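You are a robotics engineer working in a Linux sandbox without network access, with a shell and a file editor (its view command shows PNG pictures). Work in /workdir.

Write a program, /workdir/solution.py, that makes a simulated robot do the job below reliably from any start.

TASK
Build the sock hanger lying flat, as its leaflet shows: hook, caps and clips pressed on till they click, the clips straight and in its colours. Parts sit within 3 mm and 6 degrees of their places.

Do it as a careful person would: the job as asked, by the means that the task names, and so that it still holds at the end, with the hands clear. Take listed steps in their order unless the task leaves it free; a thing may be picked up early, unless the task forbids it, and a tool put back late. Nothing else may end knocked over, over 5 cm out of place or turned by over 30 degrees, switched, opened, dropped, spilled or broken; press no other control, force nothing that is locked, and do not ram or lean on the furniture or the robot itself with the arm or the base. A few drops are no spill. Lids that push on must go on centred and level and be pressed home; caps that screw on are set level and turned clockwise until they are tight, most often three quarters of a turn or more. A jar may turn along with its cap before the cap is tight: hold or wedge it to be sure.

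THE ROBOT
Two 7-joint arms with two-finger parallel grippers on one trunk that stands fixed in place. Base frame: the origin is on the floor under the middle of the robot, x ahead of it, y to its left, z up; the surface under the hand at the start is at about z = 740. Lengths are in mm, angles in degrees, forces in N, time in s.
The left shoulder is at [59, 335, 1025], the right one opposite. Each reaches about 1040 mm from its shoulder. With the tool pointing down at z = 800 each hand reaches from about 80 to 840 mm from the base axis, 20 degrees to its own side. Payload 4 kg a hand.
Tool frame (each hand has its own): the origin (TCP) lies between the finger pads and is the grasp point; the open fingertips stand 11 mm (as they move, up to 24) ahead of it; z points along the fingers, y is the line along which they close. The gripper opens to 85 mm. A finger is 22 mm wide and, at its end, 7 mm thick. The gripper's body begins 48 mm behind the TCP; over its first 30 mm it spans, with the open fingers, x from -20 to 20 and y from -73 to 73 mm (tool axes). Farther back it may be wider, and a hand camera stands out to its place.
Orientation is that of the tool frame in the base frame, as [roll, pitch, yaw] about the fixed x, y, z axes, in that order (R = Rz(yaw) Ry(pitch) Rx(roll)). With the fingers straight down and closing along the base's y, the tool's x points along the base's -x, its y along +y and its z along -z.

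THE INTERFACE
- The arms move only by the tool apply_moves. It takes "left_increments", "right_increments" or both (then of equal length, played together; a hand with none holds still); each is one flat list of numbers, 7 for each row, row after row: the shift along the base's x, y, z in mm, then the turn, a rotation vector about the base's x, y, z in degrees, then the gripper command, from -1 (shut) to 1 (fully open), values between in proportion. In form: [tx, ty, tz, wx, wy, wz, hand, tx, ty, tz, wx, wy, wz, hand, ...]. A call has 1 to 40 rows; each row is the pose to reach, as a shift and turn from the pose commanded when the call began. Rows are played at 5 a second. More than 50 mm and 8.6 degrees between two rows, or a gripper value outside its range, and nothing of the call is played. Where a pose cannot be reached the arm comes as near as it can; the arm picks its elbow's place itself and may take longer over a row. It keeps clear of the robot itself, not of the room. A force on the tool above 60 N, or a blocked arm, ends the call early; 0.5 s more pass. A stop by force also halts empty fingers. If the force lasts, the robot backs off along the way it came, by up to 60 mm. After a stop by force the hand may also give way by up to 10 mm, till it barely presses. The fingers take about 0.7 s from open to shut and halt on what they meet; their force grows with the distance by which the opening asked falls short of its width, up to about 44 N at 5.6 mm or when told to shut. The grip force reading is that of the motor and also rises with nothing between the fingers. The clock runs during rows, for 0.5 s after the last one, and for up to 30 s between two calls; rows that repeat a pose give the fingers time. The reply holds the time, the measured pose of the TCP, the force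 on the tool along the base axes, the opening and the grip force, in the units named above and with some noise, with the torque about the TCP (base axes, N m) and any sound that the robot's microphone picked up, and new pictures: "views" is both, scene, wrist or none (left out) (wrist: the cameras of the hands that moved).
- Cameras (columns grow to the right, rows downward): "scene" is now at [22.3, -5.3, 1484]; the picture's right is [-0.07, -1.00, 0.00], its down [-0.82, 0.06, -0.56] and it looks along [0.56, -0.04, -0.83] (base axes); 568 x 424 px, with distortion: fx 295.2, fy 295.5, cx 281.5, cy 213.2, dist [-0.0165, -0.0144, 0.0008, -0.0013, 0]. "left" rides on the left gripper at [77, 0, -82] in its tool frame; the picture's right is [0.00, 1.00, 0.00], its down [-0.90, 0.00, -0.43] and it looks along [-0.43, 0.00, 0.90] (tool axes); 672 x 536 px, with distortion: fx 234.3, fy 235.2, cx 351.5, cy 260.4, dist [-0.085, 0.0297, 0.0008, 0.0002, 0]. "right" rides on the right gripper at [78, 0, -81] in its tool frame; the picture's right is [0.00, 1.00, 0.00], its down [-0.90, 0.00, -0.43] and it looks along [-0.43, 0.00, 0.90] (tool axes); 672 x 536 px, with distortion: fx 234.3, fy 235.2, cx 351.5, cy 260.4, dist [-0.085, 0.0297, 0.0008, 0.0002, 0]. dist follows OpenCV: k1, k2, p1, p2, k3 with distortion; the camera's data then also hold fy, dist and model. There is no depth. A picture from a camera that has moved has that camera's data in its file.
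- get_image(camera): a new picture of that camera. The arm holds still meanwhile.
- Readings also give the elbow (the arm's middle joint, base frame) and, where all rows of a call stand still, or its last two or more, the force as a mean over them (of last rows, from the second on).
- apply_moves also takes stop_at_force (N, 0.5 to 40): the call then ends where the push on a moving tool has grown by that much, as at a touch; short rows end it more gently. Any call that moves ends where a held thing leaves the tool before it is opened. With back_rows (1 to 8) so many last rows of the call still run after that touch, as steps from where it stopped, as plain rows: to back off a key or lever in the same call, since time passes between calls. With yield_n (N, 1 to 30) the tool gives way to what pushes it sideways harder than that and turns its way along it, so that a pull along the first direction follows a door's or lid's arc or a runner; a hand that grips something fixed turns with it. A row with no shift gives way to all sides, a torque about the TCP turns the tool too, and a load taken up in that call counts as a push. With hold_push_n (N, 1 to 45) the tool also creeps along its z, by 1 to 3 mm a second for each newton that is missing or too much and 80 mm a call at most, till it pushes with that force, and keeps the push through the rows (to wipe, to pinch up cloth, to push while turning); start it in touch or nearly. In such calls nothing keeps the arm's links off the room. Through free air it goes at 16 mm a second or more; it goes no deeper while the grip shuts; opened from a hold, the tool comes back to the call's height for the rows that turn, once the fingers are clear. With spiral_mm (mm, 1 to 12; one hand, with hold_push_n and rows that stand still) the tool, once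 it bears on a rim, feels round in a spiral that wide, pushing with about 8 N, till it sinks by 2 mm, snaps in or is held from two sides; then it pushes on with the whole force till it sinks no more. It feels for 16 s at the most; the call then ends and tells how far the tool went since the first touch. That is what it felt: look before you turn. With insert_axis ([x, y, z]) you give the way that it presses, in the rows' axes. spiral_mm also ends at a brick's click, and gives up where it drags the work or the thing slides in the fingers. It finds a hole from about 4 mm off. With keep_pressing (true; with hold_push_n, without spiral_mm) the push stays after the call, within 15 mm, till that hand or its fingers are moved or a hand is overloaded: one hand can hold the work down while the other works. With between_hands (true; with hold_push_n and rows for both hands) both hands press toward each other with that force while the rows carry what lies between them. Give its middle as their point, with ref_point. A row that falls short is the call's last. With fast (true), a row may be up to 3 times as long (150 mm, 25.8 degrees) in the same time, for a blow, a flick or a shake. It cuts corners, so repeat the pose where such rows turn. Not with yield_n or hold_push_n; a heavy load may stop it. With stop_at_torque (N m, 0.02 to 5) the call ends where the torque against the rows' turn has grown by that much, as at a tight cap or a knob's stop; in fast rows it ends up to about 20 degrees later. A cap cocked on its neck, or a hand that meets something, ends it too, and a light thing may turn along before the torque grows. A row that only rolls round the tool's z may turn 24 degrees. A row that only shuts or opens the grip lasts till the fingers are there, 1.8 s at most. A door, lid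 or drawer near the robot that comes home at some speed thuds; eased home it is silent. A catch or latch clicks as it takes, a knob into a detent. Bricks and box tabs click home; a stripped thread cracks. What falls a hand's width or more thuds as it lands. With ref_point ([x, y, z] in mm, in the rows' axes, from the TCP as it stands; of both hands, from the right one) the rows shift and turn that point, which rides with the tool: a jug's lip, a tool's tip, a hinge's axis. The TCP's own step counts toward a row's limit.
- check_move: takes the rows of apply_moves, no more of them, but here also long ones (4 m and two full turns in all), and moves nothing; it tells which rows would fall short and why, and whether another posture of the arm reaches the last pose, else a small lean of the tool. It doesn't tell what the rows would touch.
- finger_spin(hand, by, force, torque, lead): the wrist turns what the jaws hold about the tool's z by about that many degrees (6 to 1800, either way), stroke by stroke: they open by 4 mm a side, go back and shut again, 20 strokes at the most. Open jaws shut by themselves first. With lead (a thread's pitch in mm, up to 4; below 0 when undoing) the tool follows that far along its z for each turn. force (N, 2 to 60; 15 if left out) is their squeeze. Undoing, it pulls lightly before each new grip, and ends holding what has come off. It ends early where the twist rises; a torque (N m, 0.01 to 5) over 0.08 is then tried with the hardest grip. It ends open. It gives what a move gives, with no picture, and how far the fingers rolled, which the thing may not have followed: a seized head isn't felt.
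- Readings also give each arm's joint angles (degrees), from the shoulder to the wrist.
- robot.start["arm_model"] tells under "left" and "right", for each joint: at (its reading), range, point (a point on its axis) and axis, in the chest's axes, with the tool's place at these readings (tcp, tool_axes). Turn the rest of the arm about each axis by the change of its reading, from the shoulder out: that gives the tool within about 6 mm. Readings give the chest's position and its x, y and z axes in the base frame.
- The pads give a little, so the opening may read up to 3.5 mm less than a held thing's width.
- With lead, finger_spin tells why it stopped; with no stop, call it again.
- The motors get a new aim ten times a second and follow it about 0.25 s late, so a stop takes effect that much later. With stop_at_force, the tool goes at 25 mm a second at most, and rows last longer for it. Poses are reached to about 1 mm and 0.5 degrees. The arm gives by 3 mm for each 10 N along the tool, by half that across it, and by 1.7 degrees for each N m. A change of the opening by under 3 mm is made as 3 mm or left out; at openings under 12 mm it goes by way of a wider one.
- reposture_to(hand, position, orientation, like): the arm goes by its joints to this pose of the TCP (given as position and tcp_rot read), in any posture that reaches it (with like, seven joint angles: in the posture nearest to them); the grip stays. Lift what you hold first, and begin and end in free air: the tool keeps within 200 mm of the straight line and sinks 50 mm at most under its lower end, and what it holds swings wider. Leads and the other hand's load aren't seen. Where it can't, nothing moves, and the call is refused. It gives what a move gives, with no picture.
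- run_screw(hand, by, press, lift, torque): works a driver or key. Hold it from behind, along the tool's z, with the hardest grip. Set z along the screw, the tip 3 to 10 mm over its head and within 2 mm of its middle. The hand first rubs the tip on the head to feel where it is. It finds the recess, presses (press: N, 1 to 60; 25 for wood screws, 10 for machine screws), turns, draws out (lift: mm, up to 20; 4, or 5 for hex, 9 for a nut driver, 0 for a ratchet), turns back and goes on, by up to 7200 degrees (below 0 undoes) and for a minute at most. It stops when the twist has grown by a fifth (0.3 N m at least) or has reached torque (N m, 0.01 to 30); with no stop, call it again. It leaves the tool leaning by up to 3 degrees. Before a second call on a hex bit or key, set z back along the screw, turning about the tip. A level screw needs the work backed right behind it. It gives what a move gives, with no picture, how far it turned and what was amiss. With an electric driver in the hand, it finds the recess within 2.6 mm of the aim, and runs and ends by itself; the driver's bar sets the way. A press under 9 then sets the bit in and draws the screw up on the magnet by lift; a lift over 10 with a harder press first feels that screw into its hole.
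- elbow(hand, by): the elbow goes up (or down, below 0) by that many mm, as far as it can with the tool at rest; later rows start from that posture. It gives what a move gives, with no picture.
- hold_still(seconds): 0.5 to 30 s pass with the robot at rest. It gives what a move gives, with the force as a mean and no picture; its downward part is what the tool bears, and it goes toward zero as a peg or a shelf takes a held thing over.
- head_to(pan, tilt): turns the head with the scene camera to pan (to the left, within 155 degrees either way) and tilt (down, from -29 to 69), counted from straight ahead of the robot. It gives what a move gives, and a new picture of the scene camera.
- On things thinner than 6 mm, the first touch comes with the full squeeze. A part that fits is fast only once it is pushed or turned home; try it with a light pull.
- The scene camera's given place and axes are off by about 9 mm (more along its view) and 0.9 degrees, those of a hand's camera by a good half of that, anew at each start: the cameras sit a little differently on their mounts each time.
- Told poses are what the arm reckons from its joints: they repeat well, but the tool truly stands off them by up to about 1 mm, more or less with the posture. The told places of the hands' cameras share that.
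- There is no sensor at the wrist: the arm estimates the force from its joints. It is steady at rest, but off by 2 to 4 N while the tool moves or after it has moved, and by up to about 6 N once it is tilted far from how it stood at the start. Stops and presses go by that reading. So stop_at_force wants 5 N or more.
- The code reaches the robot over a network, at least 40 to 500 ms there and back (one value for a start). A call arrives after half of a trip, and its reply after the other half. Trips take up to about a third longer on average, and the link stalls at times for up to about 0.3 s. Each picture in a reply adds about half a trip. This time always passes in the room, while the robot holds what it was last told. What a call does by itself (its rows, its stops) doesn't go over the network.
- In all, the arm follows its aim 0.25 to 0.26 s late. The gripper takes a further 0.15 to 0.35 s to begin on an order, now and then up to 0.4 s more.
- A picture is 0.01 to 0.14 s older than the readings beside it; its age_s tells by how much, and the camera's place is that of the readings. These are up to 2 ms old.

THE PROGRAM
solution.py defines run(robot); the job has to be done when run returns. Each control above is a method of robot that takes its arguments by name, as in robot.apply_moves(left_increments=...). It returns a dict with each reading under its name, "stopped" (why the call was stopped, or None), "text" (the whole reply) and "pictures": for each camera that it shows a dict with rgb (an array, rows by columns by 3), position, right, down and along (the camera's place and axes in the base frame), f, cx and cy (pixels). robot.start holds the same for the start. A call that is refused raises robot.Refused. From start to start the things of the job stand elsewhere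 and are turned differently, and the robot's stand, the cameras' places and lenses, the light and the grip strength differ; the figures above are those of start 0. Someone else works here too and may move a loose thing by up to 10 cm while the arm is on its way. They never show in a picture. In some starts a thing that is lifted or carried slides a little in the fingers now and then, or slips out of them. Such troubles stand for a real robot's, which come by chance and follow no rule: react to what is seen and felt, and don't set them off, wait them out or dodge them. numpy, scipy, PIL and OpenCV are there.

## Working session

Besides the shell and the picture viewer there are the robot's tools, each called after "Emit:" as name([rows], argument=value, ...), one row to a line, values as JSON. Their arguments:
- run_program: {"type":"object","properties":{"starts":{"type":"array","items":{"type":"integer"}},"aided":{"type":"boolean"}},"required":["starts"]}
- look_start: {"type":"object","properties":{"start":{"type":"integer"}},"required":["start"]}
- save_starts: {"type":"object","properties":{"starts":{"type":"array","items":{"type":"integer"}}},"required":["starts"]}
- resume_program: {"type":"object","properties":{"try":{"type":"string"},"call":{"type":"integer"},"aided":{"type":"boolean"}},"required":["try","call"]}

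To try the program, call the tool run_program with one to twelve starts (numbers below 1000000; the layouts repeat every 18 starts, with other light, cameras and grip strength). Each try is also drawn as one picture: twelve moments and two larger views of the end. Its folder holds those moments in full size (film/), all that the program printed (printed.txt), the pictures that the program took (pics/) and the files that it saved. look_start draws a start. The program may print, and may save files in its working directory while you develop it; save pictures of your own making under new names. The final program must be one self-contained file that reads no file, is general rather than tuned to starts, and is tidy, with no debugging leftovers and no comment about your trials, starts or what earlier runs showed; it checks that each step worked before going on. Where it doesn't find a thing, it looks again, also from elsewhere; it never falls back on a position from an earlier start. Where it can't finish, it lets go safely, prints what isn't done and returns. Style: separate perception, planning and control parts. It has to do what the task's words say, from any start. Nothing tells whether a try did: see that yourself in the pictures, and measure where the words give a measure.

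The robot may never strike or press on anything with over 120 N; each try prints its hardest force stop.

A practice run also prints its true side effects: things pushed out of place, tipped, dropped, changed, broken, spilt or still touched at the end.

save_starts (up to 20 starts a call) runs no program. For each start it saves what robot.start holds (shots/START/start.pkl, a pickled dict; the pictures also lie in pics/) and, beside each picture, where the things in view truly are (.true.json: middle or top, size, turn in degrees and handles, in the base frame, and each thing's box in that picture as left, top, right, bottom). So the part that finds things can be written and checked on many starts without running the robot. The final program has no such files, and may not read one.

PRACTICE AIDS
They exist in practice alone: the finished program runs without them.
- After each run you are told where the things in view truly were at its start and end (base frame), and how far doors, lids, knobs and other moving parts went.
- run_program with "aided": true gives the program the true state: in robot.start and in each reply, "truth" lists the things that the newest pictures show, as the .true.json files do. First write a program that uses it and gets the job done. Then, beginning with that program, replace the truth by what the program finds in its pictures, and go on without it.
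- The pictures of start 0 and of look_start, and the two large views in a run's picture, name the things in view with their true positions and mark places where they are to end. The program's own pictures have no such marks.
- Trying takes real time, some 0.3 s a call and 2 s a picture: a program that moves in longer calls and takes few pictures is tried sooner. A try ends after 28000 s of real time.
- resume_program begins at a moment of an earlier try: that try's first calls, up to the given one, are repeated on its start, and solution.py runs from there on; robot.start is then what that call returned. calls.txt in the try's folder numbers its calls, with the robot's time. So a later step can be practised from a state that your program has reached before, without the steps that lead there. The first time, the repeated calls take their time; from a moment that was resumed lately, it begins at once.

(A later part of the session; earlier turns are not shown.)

```bash
cd /workdir && ./lg 050_start78 35 75 | cut -c1-150; cat src/10_parts.py src/20_view.py
```

```text
> pick G(teal hook r0 [604.5 151.8 h-0.1] s0.83 tool[600.5 151.8 782.6 y-0.1 p20.0 r-0.0] w15.0 o31.0)
 #17 278s l 6 [599.9 151.7 806.8 y0.1 p19.9 r-0.2] F [-0. -1. 1.] w31.2
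 #18 281s l 8 [600.8 151.4 782.8 y0.1 p19.9 r-0.2] F [ 1. -1. 0.] w31.2 s8
 #19 282s l 1 [601.0 151.5 783.0 y-0.4 p20.0 r-0.2] F [ 1. -2. 0.] w14.8
 #20 284s l 6 [601.6 151.5 825.1 y-0.4 p20.0 r-0.2] F [-0. -2. 0.] w14.8
> mount <the hook>
 #21 287s l 10 [675.0 -64.1 803.8 y-0.4 p20.2 r0.0] F [ 0. -2. -2.] w14.8
 #22 picture 023_left
 held teal hook r0 [679.0 -64.1 769.4 h-0.1 t3.3] s0.71 moved [ 0.41 -0.11 -0.39] [-0.14 -3.13 -0.03]
 track frame 0.93 [690.0 -64.9 h-0.0] moved [-0.7 -0.4 0.0 h-0.1]
 #23 289s l 5 [735.9 -64.6 805.4 y-0.2 p16.8 r-0.3] F [ 0. -2. 0.] w14.8
 > thread [736.0 -64.9 794.5 y-0.3 p16.9 r-0.1] [736.0 -64.9 783.5 y-0.3 p16.9 r-0.1] 3
 #24 290s l 2 [736.1 -64.8 794.6 y-0.4 p16.8 r0.2] F [ 1. -0. -1.] w14.8
 #25 293s l 9 [736.5 -65.2 785.7 y-0.4 p16.9 r0.1] F [ 1. -0. 4.] w14.8 s8
 < thread True (0.0s)
 #26 294s l 1 [735.7 -65.0 785.3 y-0.3 p17.0 r-0.0] F [ 1. -0. 4.] w23.6
 #27 296s l 6 [735.9 -64.8 816.0 y-0.4 p16.9 r0.1] F [ 0. -0. -1.] w23.6
 > press_with_fingertips <the hook>
 #28 301s l 17 [249.1 399.4 999.0 y-0.0 p0.3 r-0.1] F [-1. -0. 0.] w23.6
 #29 304s r 15 [751.6 -66.0 816.3 y-0.0 p10.0 r-0.1] F [-1. -1. -1.] w85.2
 #30 305s r 1 [751.4 -65.9 816.8 y0.0 p10.1 r0.0] F [-1. -1. -1.] w85.2
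 #31 picture 032_right
 track frame 0.97 [689.8 -64.1 h-0.2] moved [-0.1 0.8 0.0 h-0.2]
 seat the hook [0.7 -0.1 0.0 h-0.0]
 #32 308s r 1 [751.3 -65.9 816.7 y0.0 p10.1 r0.0] F [-1. -1. -1.] w0.0
 #33 309s r 3 [750.4 -63.6 800.7 y0.0 p10.1 r0.0] F [0. 0. 0.] w0.0
 #34 311s r 5 [751.3 -64.6 800.2 y-0.5 p10.1 r-0.0] F [ 0. -1. 0.] w0.0
 #35 314s r 11 [752.0 -63.8 790.5 y-0.5 p10.3 r0.1] F [-1. -2. 6.] w0.0 s8
 > press [744.35 -64.31 762.98]
 #36 316s r 8 [751.9 -63.8 789.9 y-0.1 p10.0 r-0.3] F [-0. -1. 31.] w0.0 H32
 #37 319s r 8 [752.2 -63.9 789.4 y-0.2 p9.9 r-0.1] F [-1. -2. 47.] w0.0 H45 STOP locked HEARD snap
 > fill <the hook> teal hook r0 [738.0 -64.9 h-0.0] s0.83
 #38 320s r 3 [752.8 -64.1 815.3 y-0.2 p10.1 r-0.1] F [0. 0. 0.] w0.0
 #39 322s r 1 [752.7 -64.1 814.8 y-0.2 p10.0 r-0.1] F [ 1. -0. 0.] w85.2
 #40 picture 041_right
 track frame 0.97 [691.0 -63.8 h-0.3] moved [1.1 0.3 0.0 h-0.1]
 seat the hook [0.7 0.2 0.0 h0.4]
> set_down
#41 324s r 2 [752.7 -64.1 815.9 y-0.2 p10.0 r-0.1] F [ 1. -1. 0.] w85.2
#42 328s r 16 [249.7 -400.2 1000.0 y0.1 p0.1 r0.1] F [ 1. -1. -0.] w85.2
END 42 calls 327.9 s; cpu 5


# ======================================================================================
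# The kit. A part's x points toward the hook's end of the finished hanger, its z up from
# its underside. A shape is a list of convex solids, each given by its corners.
# ======================================================================================

def prism(outline, bottom, top):
    return [np.array([[x, y, z] for z in {bottom, top} for x, y in outline], float)]


def box(x0, x1, y0, y1, bottom, top):
    return prism(list(itertools.product((x0, x1), (y0, y1))), bottom, top)


def arc(x, y, radius, angles):
    return [(x + radius * np.cos(a), y + radius * np.sin(a)) for a in np.radians(angles)]


def disc(x, y, radius, bottom, top):
    return prism(arc(x, y, radius, np.arange(0, 360, 15)), bottom, top)


def ring(x, y, inner, outer, bottom, top, first=0.0, last=360.0):
    angles = np.linspace(first, last, 19)
    return [prism(arc(x, y, inner, pair) + arc(x, y, outer, pair), bottom, top)[0]
            for pair in zip(angles, angles[1:])]


def beam(start, end, width, bottom, top):
    """A straight strip in short lengths, so that it can bend with the lens."""
    start, end = np.array(start, float), np.array(end, float)
    length = np.linalg.norm(end - start)
    across = np.array([start[1] - end[1], end[0] - start[0]]) * width / 2 / length
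    stations = np.linspace(start, end, int(length // 25) + 2)
    return [prism([a - across, a + across, b - across, b + across], bottom, top)[0]
            for a, b in zip(stations, stations[1:])]


def mirrored(shape):
    return shape + [solid * [1, -1, 1] for solid in shape]


RAIL_WIDTH, RAIL_HEIGHT = 18.0, 10.0
CLIP_PINS = np.linspace(115, -115, 6)  # along a rail, from left to right
END_PINS = (150.0, -150.0)
SHORT_PIN_TOP, END_PIN_TOP = 18.0, 23.0
APEX = 48.0
RAIL_SPACING = 96.0
FRAME_ON_BOARD = 30.0  # ahead of the board's middle: there the whole hanger lies on the board
CAP_SEAT = 15.0
CLIP_COLOURS = ('red', 'yellow', 'blue')


def rail(bottom):
    return beam((0, -160), (0, 160), RAIL_WIDTH, bottom, RAIL_HEIGHT)


def triangle(bottom):
    struts = mirrored(beam((2.4, 148), (48.15, 8), 11.65, bottom, RAIL_HEIGHT))
    return rail(bottom) + struts + disc(APEX, 0, 12, bottom, RAIL_HEIGHT)


RAIL_PINS = ([disc(0, y, 3, RAIL_HEIGHT, SHORT_PIN_TOP)[0] for y in CLIP_PINS]
             + [disc(0, y, 3, RAIL_HEIGHT, END_PIN_TOP)[0] for y in END_PINS])
BARE_PIN = disc(0, 0, 3, -0.5, END_PIN_TOP - CAP_SEAT)  # what a link leaves free, in the axes of the cap's seat
FACES = {'frame': triangle(RAIL_HEIGHT), 'bar': rail(RAIL_HEIGHT) + disc(9, 0, 9, RAIL_HEIGHT, RAIL_HEIGHT)}
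FACE_SEEMS_LOWER = 0.85  # than it is, since its lit edges are rounded
SHAPES = {
    'frame': triangle(0) + RAIL_PINS + disc(APEX, 0, 3, RAIL_HEIGHT, SHORT_PIN_TOP),
    'bar': rail(0) + disc(9, 0, 9, 0, RAIL_HEIGHT) + RAIL_PINS,
    'hook': (ring(0, 0, 3.4, 7.5, 10, 14) + box(5, 15, -4, 4, 10, 14) + box(14.5, 33, -6, 6, 0, 14)
             + ring(52, 0, 17.7, 25.8, 0, 14, -180, 100)),
    'link': (ring(48, 0, 3.4, 9, 0, 4.5) + ring(-48, 0, 3.4, 9, 0, 4.5) + beam((-43, 0), (43, 0), 12, 0, 4.5)
             + box(-24, 24, -6, 6, 4.5, 13)),
    'clip': (ring(0, 0, 3.4, 7.5, 10, 14) + box(-44, -5, -2.2, 2.2, 10, 14)
             + prism([(-75, -5.3), (-75, 5.3), (-60.5, -7.9), (-60.5, 7.9), (-44, -7.2), (-44, 7.2)], 0, 14)
             + mirrored(prism([(-44, 2.2), (-44, 7.2), (-13, 5.4), (-13, 9.3)], 0, 14))),
    'cap': [np.vstack(disc(0, 0, 8, 0, 9.8) + disc(0, 0, 6.2, 11.5, 11.5) + disc(0, 0, 3, 12, 12))],
}
HULLS = {kind: (corners := np.vstack(shape))[ConvexHull(corners).vertices] for kind, shape in SHAPES.items()}
MIDDLES = {'frame': (10, 0, 5), 'bar': (0, 0, 5), 'hook': (44, 0, 7), 'link': (0, 0, 5),
           'clip': (-42, 0, 7), 'cap': (0, 0, 6)}
RESTS = {  # the turns after which a part lies still; the first is the right way up
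    'frame': [turn()],
    'bar': [turn(), turn(y=90), turn(y=-90), turn(y=41) @ turn(x=180)],
    'hook': [turn(), turn(x=180)],
    'link': [turn(), turn(x=111), turn(x=180)],
    'clip': [turn(), turn(x=90), turn(x=-90), turn(x=180)],
    'cap': [turn(), turn(y=90), turn(y=180)],
}


def cloud(shape, step=1.5):
    """Points along the edges and across the faces of a shape."""
    points = []
    for solid in shape:
        for a, b in itertools.combinations(solid, 2):
            points.append(np.linspace(a, b, int(np.linalg.norm(b - a) / step) + 2))
    points = np.vstack(points)
    return points[np.unique(np.round(points / step), axis=0, return_index=True)[1]]


CLOUDS = {kind: cloud(shape) for kind, shape in SHAPES.items()}


def lying(kind, rest, x, y, yaw, level):
    """The pose of a part that lies on a level surface with its middle over x, y."""
    pose = turn(z=yaw) @ RESTS[kind][rest] @ shift(*-np.array(MIDDLES[kind], float))
    return shift(x, y, level - apply(pose, HULLS[kind])[:, 2].min()) @ pose


@dataclass(eq=False)
class Part:
    kind: str
    colour: str
    pose: np.ndarray
    rest: int = 0  # which of RESTS it lies in
    score: float = 0.0  # how well it matched the picture
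    handled: int = 0  # how often it was taken up
    failures: int = 0  # how often something went wrong with it
    misses: int = 0  # how often the fingers failed to take it as it lies now
    nudges: int = 0  # how often it was slid along to make room for them
    slot: 'Slot' = None  # the one on whose pin it was put
    doubted: bool = False  # it may not lie as it seems to, so it is laid down afresh before it is mounted

    @property
    def middle(self):
        return apply(self.pose, MIDDLES[self.kind])

    @property
    def lean(self):
        """Its pose without the turn of its rest."""
        return self.pose @ inverse(RESTS[self.kind][self.rest])

    @property
    def yaw(self):
        return heading(self.lean)

    @property
    def hemmed_in(self):
        """Whether the fingers have shown that they don't get at it as it lies."""
        return self.misses >= 2

    @property
    def name(self):
        return f'{self.colour} {self.kind}'


@dataclass(eq=False)
class Slot:
    """A part's place in the finished hanger."""
    kind: str
    colour: str
    base: str  # what it sits on
    seat: np.ndarray  # its pose in the axes of that
    name: str
    filled: bool = False
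    askew: float = 0.0  # by how much its hook or clip was seen to have swung about the pin
    turns: int = 0  # how often its part was turned straight


def building_steps(frame_colours, bar_colours):
    """The leaflet's steps in their order, each as the slots that it fills."""
    ends = list(zip(SIDES, END_PINS))
    return [
        [Slot('frame', 'white', 'board', shift(FRAME_ON_BOARD), 'the frame')],
        [Slot('hook', 'teal', 'frame', shift(APEX), 'the hook')],
        [Slot('bar', 'teal', 'frame', shift(-RAIL_SPACING), 'the bar')],
        [Slot('link', 'grey', 'frame', shift(-RAIL_SPACING / 2, y, RAIL_HEIGHT), f'the {side} link')
         for side, y in ends],
        [Slot('cap', 'black', base, shift(0, y, CAP_SEAT), f"the {base}'s {side} cap")
         for base in ('frame', 'bar') for side, y in ends],
        *([Slot('clip', colour, base, shift(0, y), f"the {base}'s clip {number}")
           for number, (colour, y) in enumerate(zip(colours, CLIP_PINS), 1)]
          for base, colours in (('frame', frame_colours), ('bar', bar_colours)))]


BOARD_DEPTH, BOARD_WIDTH, BOARD_THICKNESS = 340.0, 880.0, 9.0
BOARD = [box(x, x + 34, y, y + 40, 0, 0)[0] for x in np.arange(-170, 170, 34) for y in np.arange(-440, 440, 40)]
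TABLE_HEIGHT, TABLE_WIDTH = 740.0, 1240.0
LEAFLET_WIDTH, LEAFLET_HEIGHT, LEAFLET_LEAN = 420.0, 297.0, 30.0
FULL_OPENING = 85.0


def finger_reach(width):
    """How far the fingertips stand ahead of the grasp point."""
    return 24 - 57 + np.sqrt(57 ** 2 - (width / 2 - 6) ** 2)


def hand_shape(width):
    """The gripper as its own camera sees it."""
    half, tip = width / 2, finger_reach(width)
    finger = (box(-11, 11, half, half + 7.5, tip - 38, tip)
              + [np.array([[x, y, z] for x in (-12, 12)
                           for y, z in ((half + 2, tip - 18), (half + 9, tip - 18), (half + 2, tip - 45),
                                        (half + 30, tip - 45), (half + 30, tip - 56))])]
              + [np.array([[x, y, z] for x in (-20, 20)
                           for y, z in ((half, tip - 41), (half + 32, tip - 48), (6, -85), (75, -85))])])
    return mirrored(finger) + box(-20, 20, -40, 40, -85, -47)


# ======================================================================================
# Perception: pictures, colours and outlines
# ======================================================================================

WOOD_TINT = np.array([0.20, 0.0, -0.35])  # log of the board's red and blue over its green
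CONTRASTS = {  # the mix of red, green and blue in which a colour stands out from its surroundings
    'red': (1.0, -1.2, 0.0), 'yellow': (0.0, 0.75, -1.0), 'blue': (-0.8, 0.0, 1.0), 'teal': (-1.0, 1.0, 0.0),
    'white': (0.0, 0.0, 0.7), 'black': (-0.4, -0.5, 0.0), 'lit teal': (-1.0, 1.0, 0.0)}
FACE_COLOURS = {'frame': 'white', 'bar': 'lit teal'}
HUES = CLIP_COLOURS + ('teal', 'wood')  # these show in the shade too


def ramp(value, middle, width):
    return np.clip((value - middle) / width + 0.5, 0, 1)


def sample(image, pixels):
    pixels = np.asarray(pixels, np.float32)
    return cv2.remap(image, pixels[..., 0], pixels[..., 1], cv2.INTER_LINEAR, borderMode=cv2.BORDER_REPLICATE)


def grown(mask, by):
    kernel = cv2.getStructuringElement(cv2.MORPH_ELLIPSE, (2 * abs(by) + 1,) * 2)
    return (cv2.dilate if by > 0 else cv2.erode)(mask.astype(np.uint8), kernel) > 0


@dataclass
class Camera:
    """What is learnt about a hand's camera: how it really sits, and its colour cast."""
    mount: np.ndarray = field(default_factory=lambda: np.eye(4))
    cast: np.ndarray = field(default_factory=lambda: np.zeros(3))
    calibrated: bool = False


class View:
    """A hand camera's picture, with the lens and the hand that took it."""

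    def __init__(self, picture, camera, tool, width):
        self.rgb, self.camera, self.tool, self.width = np.asarray(picture['rgb']), camera, tool, width
        axes = np.array([picture['right'], picture['down'], picture['along']], float).T
        self.told = shift(*picture['position'])
        self.told[:3, :3] = Rotation.from_matrix(axes).as_matrix()
        self.lens = np.array([[picture['f'], 0, picture['cx']],
                              [0, picture.get('fy', picture['f']), picture['cy']], [0, 0, 1]], float)
        self.distortion = np.array(picture.get('dist', np.zeros(5)), float)
        self.known = {}

    @property
    def pose(self):
        return self.told @ self.camera.mount

    def project(self, local):
        """The pixels of points given in the camera's own axes."""
        x, y = np.moveaxis(local[..., :2] / np.maximum(local[..., 2:], 1.0), -1, 0)
        k1, k2, p1, p2, k3 = self.distortion
        square = np.minimum(x * x + y * y, 4.0)
        radial = 1 + square * (k1 + square * (k2 + square * k3))
        bent = np.stack([x * radial + 2 * p1 * x * y + p2 * (square + 2 * x * x),
                         y * radial + 2 * p2 * x * y + p1 * (square + 2 * y * y)], -1)
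        return np.clip(bent * np.diag(self.lens)[:2] + self.lens[:2, 2], -3000, 3000)

    def pixels(self, points):
        return self.project(apply(inverse(self.pose), points))

    def rays(self, pixels):
        plane = cv2.undistortPointsIter(np.array(pixels, float).reshape(-1, 1, 2), self.lens, self.distortion,
                                        None, None, (3, 12, 1e-6)).reshape(-1, 2)
        return np.c_[plane, np.ones(len(plane))]

    def on_level(self, pixels, z):
        """The points at height z that are seen at these pixels."""
        rays = self.rays(pixels) @ self.pose[:3, :3].T
        return self.pose[:3, 3] + rays * (z - self.pose[2, 3]) / np.minimum(rays[:, 2:], -0.05)

    def draw(self, shape, local, zoom=1):
        """A shape's mask at a pose in the camera's axes, and its top left pixel; zoomed masks are cropped."""
        points, ends = apply(local, np.vstack(shape)), np.cumsum([len(solid) for solid in shape])
        corners, size = self.project(points), np.array(self.rgb.shape[1::-1])
        low = np.clip(np.floor(corners.min(0)) - 2, -4, size) if zoom > 1 else np.zeros(2)
        high = np.clip(np.ceil(corners.max(0)) + 3, low + 1, size + 4) if zoom > 1 else size
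        mask = np.zeros((zoom * (high - low)).astype(int)[::-1], np.uint8)
        corners = np.round((corners - low) * zoom * 16).astype(np.int32)
        for first, last, depth in zip([0, *ends], ends, np.minimum.reduceat(points[:, 2], [0, *ends[:-1]])):
            if depth > 5:
                cv2.fillConvexPoly(mask, cv2.convexHull(corners[first:last]), 1, cv2.LINE_8, 4)
        return mask, low

    def mask(self, shape, pose):
        return self.draw(shape, inverse(self.pose) @ pose)[0] > 0

    def silhouette(self, parts, margin=4):
        solids = [apply(part.pose, solid) for part in parts for solid in SHAPES[part.kind]]
        return grown(self.mask(solids, np.eye(4)), margin) if solids else np.zeros(self.rgb.shape[:2], bool)

    def share(self, part):
        """How much of a part is in free view."""
        return float(sample(self.clear, self.pixels(apply(part.pose, CLOUDS[part.kind][None, ::7]))).mean())

    def outline(self, shape, local):
        """Points on a shape's outline: their pixels, outward normals and places on the shape."""
        zoom, span = 4, 6
        mask, corner = self.draw(shape, local, zoom)
        loops = [loop[:, 0] / zoom + corner for loop in cv2.findContours(mask, cv2.RETR_LIST, cv2.CHAIN_APPROX_NONE)[0]
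                 if len(loop) > 5 * span]
        if not loops:
            return np.zeros((0, 2)), np.zeros((0, 2)), np.zeros((0, 3))
        pixels = np.vstack([(sum(np.roll(loop, i, 0) for i in range(-2, 3)) / 5)[::span] for loop in loops])
        along = np.vstack([(np.roll(loop, -span, 0) - np.roll(loop, span, 0))[::span] for loop in loops])
        normals = along[:, ::-1] * [-1, 1] / (np.linalg.norm(along, axis=1)[:, None] + 1e-9)
        corners = apply(local, np.vstack(shape))
        depths = corners[cKDTree(self.project(corners)).query(pixels)[1], 2:]
        return pixels, normals, apply(inverse(local), self.rays(pixels) * depths)

    def remembered(self, name, compute):
        key = name, self.camera.calibrated, self.camera.cast.tobytes()
            self.known[key] = compute()

    @property
    def clear(self):
        """The pixels that the hand doesn't hide."""
        def compute():
            clear = ~grown(self.mask(hand_shape(self.width), self.tool), 1 if self.camera.calibrated else 24)
            clear[[0, 1, -2, -1]] = clear[:, [0, 1, -2, -1]] = False
            return clear.astype(np.uint8)
        return self.remembered('clear', compute)

    @property
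    def logs(self):
        """The log of red, green and blue, without the camera's cast."""
        return self.remembered('logs', lambda: np.log(cv2.GaussianBlur(self.rgb.astype(np.float32), (0, 0), 0.7) + 8)
                               - self.camera.cast.astype(np.float32))

    def matte(self, colour):
        """How surely each pixel has a colour, from 0 to 1."""
        def compute():
            light = self.logs[..., 1]
            red, blue = self.logs[..., 0] - light, self.logs[..., 2] - light
            if colour == 'white':
                small = cv2.resize(light * 40, None, fx=0.25, fy=0.25, interpolation=cv2.INTER_AREA).astype(np.uint8)
                light = light - cv2.resize(cv2.medianBlur(small, 21), light.shape[::-1]) / np.float32(40)
            return {
                'red': lambda: ramp(red + 0.5 * blue, 0.22, 0.2),
                'yellow': lambda: np.minimum(ramp(-blue - 1.7 * red, 0.15, 0.14), ramp(red - 0.5 * blue, 0.25, 0.08)),
                'blue': lambda: ramp(blue, 0.05, 0.12),
                'teal': lambda: np.minimum(ramp(-red - 0.5 * blue, 0.2, 0.16), ramp(0.02, blue, 0.06)),
                'wood': lambda: np.minimum(ramp(-blue, 0.235, 0.08), ramp(0.32, red, 0.04)),
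                'neutral': lambda: np.minimum(ramp(0.21, np.abs(blue), 0.08), ramp(0.2, np.abs(red), 0.08)),
                'white': lambda: np.minimum(self.matte('neutral'), ramp(light, 0.1, 0.1)),
                'grey': lambda: np.maximum(0, 1 - self.matte('wood') - self.matte('coloured')),
                'coloured': lambda: sum(self.matte(colour) for colour in CLIP_COLOURS + ('teal',)),
            }[colour]().astype(np.float32)
        return self.remembered(colour, compute)

    def contrast(self, colour):
        def compute():
            light = cv2.GaussianBlur(self.rgb[..., 1].astype(np.float32), (0, 0), 15) + 20
            return np.exp(self.logs) @ np.float32(CONTRASTS[colour]) / light
        return self.remembered(colour + ' contrast', compute)

    def edges(self, colour, pixels, normals, reach):
        """How far out along each normal the edge of a thing of this colour lies, and how plain it is."""
        steps = np.arange(-2 * reach - 4, 2 * reach + 5) / 2
        lines = pixels[:, None] + normals[:, None] * steps[:, None]
        if colour == 'grey':
            profile, grey = sample(self.logs, lines), sample(self.matte('grey'), lines)
            drop = np.where(grey.min(1, keepdims=True) < 0.3, grey[:, :-4] - grey[:, 4:],
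                            np.linalg.norm(profile[:, :-4] - profile[:, 4:], axis=2) * 2)
        else:
            profile = sample(self.matte(colour) if reach > 2 and colour in HUES else self.contrast(colour), lines)
            drop = (profile[:, :-4] - profile[:, 4:] + profile[:, 1:-3] - profile[:, 3:-1]) * 1.5
        steps, rows = steps[2:-2], np.arange(len(pixels))
        best = np.argmax((drop * np.exp(-0.5 * (steps / reach) ** 2))[:, 1:-1], axis=1) + 1
        for _ in range(2):
            best = np.clip(best + np.argmax([drop[rows, best + i] for i in (-1, 0, 1)], 0) - 1, 1, len(steps) - 2)
        before, peak, after = (drop[rows, best + i] for i in (-1, 0, 1))
        offsets = steps[best] + np.clip((before - after) / np.minimum(before - 2 * peak + after, -1e-6), -1, 1) / 4
        return offsets, ramp(peak, 0.16, 0.2)

    def shows(self, pixels, normals, hidden=None):
        """Which outline points have a free view to both sides."""
        clear = self.clear if hidden is None else self.clear * ~hidden
        return sample(clear, pixels[:, None] + normals[:, None] * np.array([-1.5, 2.5])[:, None]).min(1) > 0


def align(targets, local_pose, spread, reaches):
    """Finds the parameters at which a thing's outline lies on the edges in the pictures.

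    Each target is a view, a shape, its colour and the pixels that hide it. local_pose(parameters, view) is the
    thing's pose in that camera's axes, spread tells how far from zero each parameter may be, and reaches how many
    pixels each pass searches. Also returns the share of the outline that was found.
    """
    count = len(spread)
    spread = np.append(spread, 0.15)  # the last parameter is by how many pixels blur swells the shape
    parameters, found = np.zeros(count + 1), 0.0
    for reach in reaches:
        slopes, offsets, weights = [], [], []
        for view, shape, colour, hidden in targets:
            local = local_pose(parameters[:count], view)
            pixels, normals, points = view.outline(shape, local)
            shown = view.shows(pixels, normals, hidden) if len(pixels) else np.zeros(0, bool)
            if shown.sum() < 8:
                continue
            pixels, normals, points = pixels[shown], normals[shown], points[shown]
            offset, weight = view.edges(colour, pixels + parameters[count] * normals, normals, reach)
            base = view.project(apply(local, points))
            moved = [view.project(apply(local_pose(parameters[:count] + step, view), points)) - base
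                     for step in np.eye(count) * 0.05]
            slopes.append(np.c_[(np.array(moved) * normals).sum(2).T / 0.05, np.ones(len(points))])
            offsets.append(offset)
            weights.append(weight)
        if not slopes:
            return parameters[:count], 0.0
        slopes, offsets, weights = np.vstack(slopes), np.hstack(offsets), np.hstack(weights)
        step = np.zeros(count + 1)
        for scale in np.array([1.0, 0.5, 0.3, 0.25, 0.25]) * reach:
            trust = weights / (1 + ((offsets - slopes @ step) / scale) ** 2)
            step = np.linalg.solve(slopes.T @ (slopes * trust[:, None]) + np.diag(spread ** -2.0),
                                   slopes.T @ (trust * offsets) - parameters / spread ** 2)
        parameters = parameters + step
        found = float(np.mean(weights * np.exp(-0.5 * (offsets - slopes @ step) ** 2)))
    return parameters[:count], found


def fit(targets, pose, pivot, spread, reaches):
    """Shifts and turns a pose onto the pictures. The six spreads are along and about the pivot's axes."""
    free = np.flatnonzero(spread)

    def posed(parameters):
        motion = np.zeros(6)
        motion[free] = parameters
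        return pivot @ shift(*motion[:3]) @ turn(*motion[3:]) @ inverse(pivot) @ pose

    parameters, found = align(targets, lambda parameters, view: inverse(view.pose) @ posed(parameters),
                              np.array(spread)[free], reaches)
    return posed(parameters), found


def calibrate(views, frame):
    """Finds how a camera really sits on its hand from its views of the frame, and with that the frame's pose."""
    camera, first = views[0].camera, views[0].camera.mount

    def posed(parameters):
        return (first @ shift(*parameters[:3]) @ turn(*parameters[3:6]),
                frame @ shift(*parameters[6:9]) @ turn(z=parameters[9]))

    def local_pose(parameters, view):
        mount, pose = posed(parameters)
        return inverse(view.told @ mount) @ pose

    parameters, found = align([(view, FACES['frame'], 'white', None) for view in views], local_pose,
                              [8, 8, 8, 1, 1, 1, 20, 20, 8, 5], [20, 14, 10, 6, 4, 2, 2])
    camera.mount, frame = posed(parameters)
    return frame, found
```

```bash
cd /workdir && cat src/24_layout.py src/26_find.py
```

```text
# ======================================================================================
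# Perception: the board, the frame and the leaflet
# ======================================================================================

class TopView:
    """A level grid onto which pictures are laid, to be searched for shapes."""

    def __init__(self, centre, half_size, step):
        self.step = step
        axes = [c + step * np.arange(-(half // step), half // step + 1) for c, half in zip(centre[:2], half_size)]
        self.points = np.stack(np.meshgrid(*axes, [centre[2]], indexing='ij'), -1)[:, :, 0]

    def lay(self, view, image):
        """The image on the grid, and where the view is free."""
        pixels = view.pixels(self.points)
        return sample(image, pixels), sample(view.clear, pixels) > 0

    def mosaic(self, views, colour):
        """From -1 where the views agree that the colour is absent to 1 where it is there."""
        laid = [self.lay(view, 2 * view.matte(colour) - 1) for view in views]
        return np.float32(sum(image * seen for image, seen in laid) / np.maximum(sum(seen for _, seen in laid), 1))

    def stencil(self, shape, pose, margin):
        """A shape's footprint around the middle of a square with a margin."""
        solids = [apply(pose, solid)[:, 1::-1] / self.step for solid in shape]
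        half = int(np.linalg.norm(np.vstack(solids), axis=1).max() + margin / self.step) + 1
        mask = np.zeros((8 * half + 4,) * 2, np.uint8)
        for solid in solids:
            cv2.fillConvexPoly(mask, cv2.convexHull(np.round((solid + half) * 4 + 1.5).astype(np.int32)), 1)
        return cv2.resize(np.float32(mask), None, fx=0.25, fy=0.25, interpolation=cv2.INTER_AREA)

    def search(self, evidence, shape, pose, yaws, rim):
        """The x, y and yaw at which the shape is most plainly filled and its rim empty, and how plainly."""
        inside = self.stencil(shape, pose, rim)
        outside = grown(inside > 0.5, round(rim / self.step)) * (1 - inside)
        template = np.float32(inside / inside.sum() - outside / outside.sum()) / 2
        best = (-1.0,)
        for yaw in yaws:
            scores = cv2.filter2D(evidence, -1, rotated(template, yaw), borderType=cv2.BORDER_CONSTANT)
            index = np.unravel_index(np.argmax(scores), scores.shape)
            best = max(best, (float(scores[index]), *self.points[index][:2], yaw))
        return best[1:], best[0]


def rotated(template, yaw):
    middle = (len(template) - 1) / 2
    return cv2.warpAffine(template, cv2.getRotationMatrix2D((middle, middle), float(yaw), 1), template.shape[:2])


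def level_fit(views, shape, colour, pose, reaches):
    return fit([(view, shape, colour, None) for view in views], pose, pose, [20, 20, 0, 0, 0, 5], reaches)


def find_board(views):
    """The middle of the wooden board's top, or None."""
    level = TABLE_HEIGHT + BOARD_THICKNESS
    grid = TopView((600, 0, level), (400, 760), 8)
    (x, y, yaw), score = grid.search(grid.mosaic(views, 'wood'), BOARD, np.eye(4), np.arange(-15, 16, 3), 32)
    return level_fit(views, BOARD, 'wood', shift(x, y, level) @ turn(z=yaw), [14, 8, 4])[0] if score > 0.4 else None


def find_rim(views, board):
    """How much of the table lies before the board: it ends where the picture darkens along its whole width."""
    back, across = np.meshgrid(np.arange(4.0, 120.0), np.arange(-480, 480, 8.0), indexing='ij')
    points = apply(board, np.stack([-BOARD_DEPTH / 2 - back, across, 0 * back - BOARD_THICKNESS], -1))
    steps = []
    for view in views:
        pixels = view.pixels(points)
        logs, seen = sample(view.logs, pixels), sample(view.clear, pixels) > 0
        steps.append(np.where(seen[:-4] & seen[4:], np.tanh(5 * (logs[:-4] - logs[4:])[..., 2]), 0))
    return float(back[2 + np.argmax(np.hstack(steps).sum(1)), 0])


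def measure_cast(view, board):
    """A camera's colour cast, from its view of the board."""
    logs, seen = TopView(place_of(board), (140, 400), 6).lay(view, view.logs)
    return view.camera.cast + np.median(logs[seen] - logs[seen][:, 1:2], axis=0) - WOOD_TINT


def find_rail(views, board, kind, colour, yaws=range(0, 360, 4)):
    """The pose of the frame or the bar as it lies the right way up on the board, or None."""
    grid = TopView(place_of(board) + RAIL_HEIGHT * UP, (180, 440), 3)
    best = (0.3, None)
    for view in views:
        (x, y, yaw), score = grid.search(grid.mosaic([view], colour), FACES[kind], np.eye(4), yaws, 9)
        if score > best[0]:
            guess = shift(x, y, board[2, 3]) @ turn(z=yaw)
            best = score, level_fit([view], FACES[kind], FACE_COLOURS[kind], guess, [8, 4, 2])[0]
    return best[1]


def on_leaflet(across, up):
    """Points of the paper in the leaflet's axes: across runs to the reader's right from the middle."""
    across, up = np.broadcast_arrays(across, up)
    lean = np.radians(LEAFLET_LEAN)
    return np.stack([up * np.sin(lean), -across, up * np.cos(lean)], -1)


PAPER = [on_leaflet([x, x, x + 30, x + 30], [y, y + 33, y, y + 33])
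         for x in np.arange(-LEAFLET_WIDTH / 2, LEAFLET_WIDTH / 2, 30) for y in np.arange(0, LEAFLET_HEIGHT, 33)]
LEAFLET_STAND = [tile * [1, 1.04, height] for tile in PAPER for height in (0, 0.33, 0.66, 1)]


def find_leaflet(view, board):
    """The middle of the leaflet's lower edge, where the bright paper meets the table, or None."""
    half, along, up = LEAFLET_WIDTH / 2, np.linspace(-190, 190, 16), np.linspace(15, 120, 8)
    inner = np.vstack([on_leaflet(along, 5), on_leaflet(half - 7, up), on_leaflet(7 - half, up)])
    outer = np.vstack([on_leaflet(along, -7), on_leaflet(half + 7, up), on_leaflet(-7 - half, up)])
    light = cv2.GaussianBlur(view.logs[..., 1], (0, 0), 1.5)
    offsets = TopView((BOARD_DEPTH / 2 + 105, 0, -BOARD_THICKNESS), (80, 240), 5).points.reshape(-1, 1, 3)
    best = (0.4, None)
    for yaw in np.arange(-24, 24.1, 1.5):
        pixels = [view.pixels(apply(board, offsets + apply(turn(z=yaw), points))) for points in (inner, outer)]
        seen = sample(view.clear, pixels[0]) * sample(view.clear, pixels[1])
        scores = (seen * np.tanh(4 * (sample(light, pixels[0]) - sample(light, pixels[1])))).mean(1)
        if scores.max() > best[0]:
            best = scores.max(), board @ shift(*offsets[np.argmax(scores), 0]) @ turn(z=yaw)
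    if best[1] is None:
        return None
    return level_fit([view], PAPER, 'white', best[1], [8, 4, 3])[0]


PLAN_MIDDLE, PLAN_ROWS, PLAN_SCALE = 102.0, (41.5, 17.5), 0.2374  # the leaflet's drawing "from above"


def read_colours(view, leaflet):
    """The colours of the frame's and the bar's clips from left to right, or None."""
    step, reach = 0.5, 14.0
    across, up = np.meshgrid(PLAN_MIDDLE + np.arange(-55, 55, step), np.arange(-8, 66, step))
    pixels = view.pixels(apply(leaflet, on_leaflet(across, up)))
    logs = sample(view.logs, pixels)
    logs = (logs - np.median(logs, axis=(0, 1))) * sample(view.clear, pixels)[..., None]
    strokes = cv2.blur(logs, (int(2.5 / step), int(9 / step)))
    tints = np.stack([strokes[..., 0] - strokes[..., 1], strokes[..., 2] - strokes[..., 1]], -1)
    rows = np.round((np.repeat(PLAN_ROWS, 6) - up[0, 0]) / step).astype(int)
    columns = np.round((PLAN_MIDDLE - PLAN_SCALE * np.tile(CLIP_PINS, 2) - across[0, 0]) / step).astype(int)
    dark, gap = -strokes[..., 1], round(PLAN_SCALE * CLIP_PINS[2] / step)
    shifts = itertools.product(range(-int(8 / step), int(8 / step)), range(-int(reach / step), int(reach / step)))
    down, right = max(shifts, key=lambda s: np.sum(
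        2 * dark[rows + s[0], columns + s[1]] - dark[rows + s[0], columns + s[1] + gap]
        - dark[rows + s[0], columns + s[1] - gap] + 4 * np.linalg.norm(tints[rows + s[0], columns + s[1]], axis=1)))
    matches = tints[rows + down, columns + right] @ np.array([[1.0, 0.0], [0.1, -1.0], [-0.6, 0.8]]).T
    ranked = np.sort(matches, axis=1)
    if (ranked[:, 2] - ranked[:, 1]).min() < 0.06:
        return None
    colours = [CLIP_COLOURS[i] for i in np.argmax(matches, axis=1)]
    return colours[:6], colours[6:]


# ======================================================================================
# Perception: the parts
# ======================================================================================

ROOM_ROUND_WORK = 14.0  # that the fingers need


class Relief:
    """The height of the table, the board and some parts, on a 1 mm grid."""
    CORNER, SIZE = np.array([100, -900]), (1000, 1800)

    def __init__(self, board, rim, parts=()):
        self.board, self.rim = board, rim
        self.heights = np.full(self.SIZE, board[2, 3] - BOARD_THICKNESS, np.float32)
        solids = [apply(board, box(-BOARD_DEPTH / 2, BOARD_DEPTH / 2, -BOARD_WIDTH / 2, BOARD_WIDTH / 2, 0, 0)[0])]
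        solids += [apply(part.pose, solid) for part in parts for solid in SHAPES[part.kind]]
        for solid in sorted(solids, key=lambda solid: solid[:, 2].max()):
            corners = np.round((solid[:, :2] - self.CORNER)[:, ::-1] * 16).astype(np.int32)
            cv2.fillConvexPoly(self.heights, cv2.convexHull(corners), float(solid[:, 2].max()), cv2.LINE_8, 4)

    def look_up(self, grid, points):
        index = np.clip(np.round(points[..., :2] - self.CORNER).astype(int), 0, np.array(self.SIZE) - 1)
        return grid[index[..., 0], index[..., 1]]

    def at(self, points):
        return self.look_up(self.heights, points)

    @cached_property
    def footing(self):
        return cv2.erode(self.heights, np.ones((3, 3)))

    @cached_property
    def spaces(self):
        level = self.board[2, 3]
        bare = (np.abs(self.heights - level) < 0.01) | (np.abs(self.heights - level + BOARD_THICKNESS) < 0.01)
        return cv2.distanceTransform(np.uint8(bare), cv2.DIST_L2, 3)

    def space(self, points):
        """The level distance to the nearest part."""
        return self.look_up(self.spaces, points)

    def crowds(self, part):
        return self.space(apply(part.pose, CLOUDS[part.kind][::5])).min() < ROOM_ROUND_WORK

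    def beyond_board(self, points):
        """How far points lie outside the board's edge: below zero if they are over the board."""
        x, y, _ = np.moveaxis(np.abs(apply(inverse(self.board), points)), -1, 0)
        return np.maximum(x - BOARD_DEPTH / 2, y - BOARD_WIDTH / 2)

    def bears(self, part):
        """Whether a part lies wholly over the board."""
        return self.beyond_board(apply(part.pose, HULLS[part.kind])).max() < 0

    def on_table(self, points):
        x, y, _ = np.moveaxis(apply(inverse(self.board), points), -1, 0)
        return (-self.rim < x + BOARD_DEPTH / 2) & (x < BOARD_DEPTH / 2 + 200) & (abs(y) < TABLE_WIDTH / 2 - 25)

    def settle(self, kind, rest, x, y, yaw):
        """The pose in which a part comes to lie lowest with its middle over x, y."""
        pose = lying(kind, rest, x, y, yaw, 0.0)
        middle, points = apply(pose, MIDDLES[kind]), apply(pose, CLOUDS[kind])
        under = self.look_up(self.footing, middle + 0.9 * (points - middle))  # what barely overlaps an edge slips off
        if np.ptp(under) == 0:
            return shift(z=under[0]) @ pose
        slopes = np.linspace(-0.45, 0.45, 31)
        slopes = np.array(list(itertools.product(slopes, slopes)), np.float32)
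        bearing = points[:, 2] < points[:, 2].min() + 11
        arms = np.float32(apply(turn(z=-yaw), points - middle)[bearing, :2])
        lifts = (np.float32(under - points[:, 2])[bearing] - slopes @ arms.T).max(1)
        best = np.argmin(lifts + np.linalg.norm(slopes, axis=1))
        tilt = apply(turn(z=yaw), np.degrees(np.arctan([slopes[best, 1], -slopes[best, 0], 0])))
        return shift(z=lifts[best]) @ turned_about(pose, middle, tilt)


def telling(view, relief, colour, hidden):
    """The pixels at which a colour would show. Grey does so only against the board."""
    clear = (view.clear > 0) & ~hidden
    if colour == 'grey':
        clear &= view.remembered('board', lambda: grown(view.mask(BOARD, relief.board), -3))
    return clear


def refit(view, relief, part, reaches, hidden):
    """The part as it lies according to this view, scored by its outline and its colour."""
    colour, pose, found = part.colour, part.pose, 0.0
    for reach in reaches:
        pivot = shift(*apply(pose, MIDDLES[part.kind]))
        spin = 0 if part.kind == 'cap' and part.rest != 1 else 15
        pose, found = fit([(view, SHAPES[part.kind], colour, hidden)], pose, pivot, [8, 8, 0, 0, 0, spin], [reach])
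        if reach > 2:
            part = replace(part, pose=pose)
            pose = relief.settle(part.kind, part.rest, *part.middle[:2], part.yaw)
    inside = view.mask(SHAPES[part.kind], pose)
    if (inside & (view.clear > 0) & ~hidden).sum() < 0.3 * inside.sum() + 10:
        return replace(part, pose=pose, score=0.0)
    if colour == 'black':
        return replace(part, pose=pose, score=found)
    clear = telling(view, relief, colour, hidden)
    filled, spilt = (view.matte(colour)[area & clear] for area in (inside, grown(inside, 6) & ~inside))
    return replace(part, pose=pose, score=(found + (filled.sum() + 16) / (len(filled) + 20)) / 2
                   - spilt.sum() / (len(spilt) + 20))


def best_fit(view, relief, guesses, hidden):
    """The one of several guesses at a part that matches the view best."""
    guesses = sorted((refit(view, relief, guess, [8, 5], hidden) for guess in guesses), key=lambda part: -part.score)
    guesses = [refit(view, relief, guess, [3, 2, 2], hidden) for guess in guesses[:4]]
    return max(guesses, key=lambda part: part.score + (0.04 if part.rest == 0 else 0))


def patches(mask, least):
    """The pixels of each patch in a mask."""
    count, labels, stats, _ = cv2.connectedComponentsWithStats(mask.astype(np.uint8))
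    return [np.argwhere(labels == i)[:, ::-1] for i in range(1, count) if stats[i, cv2.CC_STAT_AREA] >= least]


def seems_upside_down(view, upright, flipped, hidden):
    """Whether a part that was fitted both ways up really lies upside down."""
    def light(part, x, y, z=0.0):
        return sample(view.logs.max(2), view.pixels(apply(part.pose, np.stack(np.broadcast_arrays(x, y, z), -1))))

    if flipped.kind == 'cap':  # its hole is darker than its rim
        points = np.outer([2.2, 3.0, 5.0, 6.0], np.exp(1j * np.radians(np.arange(0, 360, 15))))
        circles = light(flipped, points.real, points.imag)
        return np.median(circles[2:].mean(0) - circles[:2].min(0)) > 0.45
    if flipped.kind == 'clip':  # its stem lies in the shade of its wings
        along = np.linspace(-38, -29, 7)
        stem, *wings = light(flipped, along, np.outer([0, 1, -1], np.interp(along, (-44, -13), (4.7, 7.35)))).mean(1)
        return min(wings) - stem > 0.25
    if flipped.kind == 'bar':  # where its pins should stand, it looks as it does between them
        x, y, _ = TopView((0, 0, 0), (3.6, 4), 1.2).points.reshape(-1, 3).T
        at, *beside = (light(upright, x, y + CLIP_PINS[:, None] + aside, RAIL_HEIGHT + 1) for aside in (0, 14, -14))
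        return np.median((at - np.mean(beside, 0)).std(1)) < 0.035
    target = view, SHAPES['link'], 'grey', hidden  # a link's eyes are then raised, so they seem farther apart
    pose = fit([target], flipped.pose, shift(*flipped.middle), [3, 3, 10, 0, 0, 3], [5, 5, 3, 2])[0]
    return pose[2, 3] > flipped.pose[2, 3] - 1


def which_way_up(view, relief, part, hidden):
    """Settles whether a part that isn't on its side is upright or upside down, which its outline hardly tells."""
    last = len(RESTS[part.kind]) - 1
    if part.kind == 'hook' or 0 < part.rest < last:
        return part

    def fitted(rest):
        guess = replace(part, pose=relief.settle(part.kind, rest, *part.middle[:2], part.yaw), rest=rest)
        return part if rest == part.rest else refit(view, relief, guess, [5, 3, 2], hidden)

    upright, flipped = fitted(0), fitted(last)
    return flipped if seems_upside_down(view, upright, flipped, hidden) else upright


def match_patch(view, relief, kind, colour, evidence, grid, hidden):
    """The part that best explains a patch of colour."""
    guesses, yaws = [], np.arange(0, 360, 3 if kind == 'bar' else 8)
    for rest in range(len(RESTS[kind])):
        flat = lying(kind, rest, 0, 0, 0, 0)
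        if rest == 0 or kind == 'hook':
            axis = grid.search(evidence, SHAPES[kind], flat, yaws, 8)[0][2]
        for yaw in (axis,) if kind == 'hook' or (kind == 'link' and rest != 1) else (axis, axis + 180):
            place = grid.search(evidence, SHAPES[kind], flat, yaw + yaws[:5] - yaws[2], 8)[0]
            guesses.append(Part(kind, colour, relief.settle(kind, rest, *place), rest))
    return which_way_up(view, relief, best_fit(view, relief, guesses, hidden), hidden)


def find_by_colour(view, relief, colour, wanted, hidden):
    """The clips, the hook and the bar, or the links on the board, at the places that are wanted."""
    level, parts = relief.board[2, 3] + 6, []
    clear = telling(view, relief, colour, hidden)
    mask = (view.matte(colour) > 0.5) & clear
    queue = patches(grown(grown(mask, 1), -1), 60)
    while queue:
        pixels = queue.pop()
        points = view.on_level(pixels[::3], level)
        centre, sides, _ = cv2.minAreaRect(np.float32(points[:, :2]))
        centre, length = np.r_[centre, level], max(sides)
        if not 45 < length < 420 or not relief.on_table(centre) or not wanted(points).any():
            continue
        kind = {'teal': 'bar' if length > 150 else 'hook', 'grey': 'link'}.get(colour, 'clip')
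        image = -np.float32(clear)
        image[pixels[:, 1], pixels[:, 0]] = 1
        grid = TopView(centre, [length / 2 + 25] * 2, 4 if kind == 'bar' else 2)
        part = match_patch(view, relief, kind, colour, np.multiply(*grid.lay(view, image)), grid, hidden)
        if part.score > (0.55 if kind == 'link' else 0.35):
            parts.append(part)
            queue += patches((image > 0) & ~grown(view.mask(SHAPES[kind], part.pose), 3), max(60, len(pixels) // 4))
    return parts


def edge_field(image):
    """The doubled direction of the edges as complex numbers, whose length nears 1 for plain edges."""
    slopes = [cv2.Sobel(image, cv2.CV_32F, *order, scale=0.125) for order in ((0, 1), (1, 0))]
    doubled = ((slopes[0] + 1j * slopes[1]) ** 2).sum(2)
    return doubled / (np.abs(doubled) + 0.025 ** 2)


def roundness(edges, step, radii):
    """How well the edges around each point follow circles of these radii."""
    half = int(max(radii) / step) + 2
    offsets = step * (np.arange(-half, half + 1)[:, None] + 1j * np.arange(-half, half + 1))
    kernel = sum(np.exp(-0.5 * ((np.abs(offsets) - radius) / step) ** 2) / radius for radius in radii)
    kernel = kernel * np.exp(2j * np.angle(offsets)) * (offsets != 0) / kernel.sum()
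    return sum(cv2.filter2D(np.float32(part(edges)), -1, np.float32(part(kernel))) for part in (np.real, np.imag))


def plain_edges(view, relief, hidden):
    """A grid under the camera, and on it the edges that no coloured part accounts for."""
    camera = place_of(view.pose)
    height = camera[2] - relief.board[2, 3]
    grid = TopView(camera - (height - 2) * UP, [1.1 * height + 60] * 2, max(1.0, height / 240))
    logs, seen = grid.lay(view, view.logs)
    seen &= grid.lay(view, np.uint8(grown(view.matte('coloured') > 0.5, 4) | hidden))[0] == 0
    seen &= grown(relief.on_table(grid.points - 11 * UP), -4)
    seen &= np.abs(relief.beyond_board(grid.points)) > 2 + grid.step
    return grid, edge_field(logs) * seen


def find_links(view, relief, wanted, hidden):
    """The grey links. They hardly differ from the table, so there they are found by the run of their edges."""
    links = [link for link in find_by_colour(view, relief, 'grey', wanted, hidden) if relief.bears(link)]
    hidden = hidden | view.silhouette(links)
    grid, edges = plain_edges(view, relief, hidden)
    layers = np.dstack([edges.real, edges.imag, roundness(edges, grid.step, (3.4, 9)),
                        grid.lay(view, view.matte('wood'))[0]]).astype(np.float32)

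    def ahead(image, along, across=0.0):
        return np.roll(image, (round(along / grid.step), round(across / grid.step)), (0, 1))

    best, best_yaw = np.zeros(edges.shape, np.float32), np.zeros(edges.shape)
    for yaw in range(0, 180, 3):
        real, imaginary, eyes, wood = cv2.split(rotated(layers, -yaw))
        lines = -np.cos(np.radians(2 * yaw)) * real - np.sin(np.radians(2 * yaw)) * imaginary
        lines = cv2.dilate(cv2.blur(np.float32(lines), (1, int(90 / grid.step))), np.ones((1, 3)))
        lines -= 0.8 * np.maximum(np.maximum(ahead(lines, 100), ahead(lines, -100)), 0)
        eyes = cv2.dilate(eyes, np.ones((3, 3)))
        scores = (np.minimum(ahead(lines, 0, 6), ahead(lines, 0, -6)) + np.minimum(ahead(eyes, 48), ahead(eyes, -48))
                  - cv2.blur(wood, (3, int(90 / grid.step))))
        scores = rotated(scores, yaw)
        best_yaw[scores > best] = yaw
        best = np.maximum(best, scores)
    best *= wanted(grid.points) & relief.on_table(grid.points)
    while best.max() > 0.65 and len(links) < 2:
        index = np.unravel_index(np.argmax(best), best.shape)
        guess = Part('link', 'grey', relief.settle('link', 0, *grid.points[index][:2], best_yaw[index]))
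        link = best_fit(view, relief, [guess], hidden)
        links += [] if relief.bears(link) else [link]
        best[np.linalg.norm(grid.points - grid.points[index], axis=2) < 45] = 0
    return links


def find_caps(view, relief, wanted, hidden):
    """The black caps, as dark spots of their size."""
    grid, edges = plain_edges(view, relief, hidden)
    light = grid.lay(view, view.logs[..., 0])[0]
    size = int(25 / grid.step) | 1
    closed = cv2.morphologyEx(cv2.GaussianBlur(light, (0, 0), 1), cv2.MORPH_CLOSE, np.ones((size, size)))
    dark = cv2.GaussianBlur(closed - light, (0, 0), 4 / grid.step)
    scores = np.minimum(dark, 0.6) + cv2.GaussianBlur(roundness(edges, grid.step, (7.5, 9, 10.5)), (0, 0), 1)
    scores *= wanted(grid.points) & relief.on_table(grid.points)
    caps = []
    for _ in range(6):
        if scores.max() < 0.8:
            break
        index = np.unravel_index(np.argmax(scores), scores.shape)
        x, y, _ = view.on_level(view.pixels(grid.points[index]), relief.at(grid.points[index]) + 6)[0]
        guesses = [Part('cap', 'black', lying('cap', rest, x, y, yaw, relief.at(np.array([x, y]))), rest)
                   for rest, yaw in [(0, 0), (2, 0)] + [(1, yaw) for yaw in range(0, 360, 30)]]
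        cap = which_way_up(view, relief, best_fit(view, relief, guesses, hidden), hidden)
        if cap.score > 0.65 and view.matte('coloured')[view.mask(SHAPES['cap'], cap.pose)].mean() < 0.15:
            caps.append(cap)
        scores[np.linalg.norm(grid.points - grid.points[index], axis=2) < 16] = 0
    return caps


def find_held(view, part):
    """A part as it really lies between the fingers, given how it should."""
    pivot = view.tool @ shift(z=finger_reach(view.width) - 4)
    target, best = (view, SHAPES[part.kind], part.colour, None), None
    spread = [3, 0.5, 1, 0, 0, 0] if part.kind == 'cap' else [3, 0.5, 1, 0.5, 3, 2]
    for slid in (0, -6, 6):
        start = pivot @ shift(slid) @ inverse(pivot) @ part.pose
        pose, found = fit([target], start, pivot, spread, [8, 5, 3, 2, 2])
        if best is None or found > best.score + 0.1:
            best = replace(part, pose=pose, score=found)
        if best.score > 0.7:
            break
    return best
```

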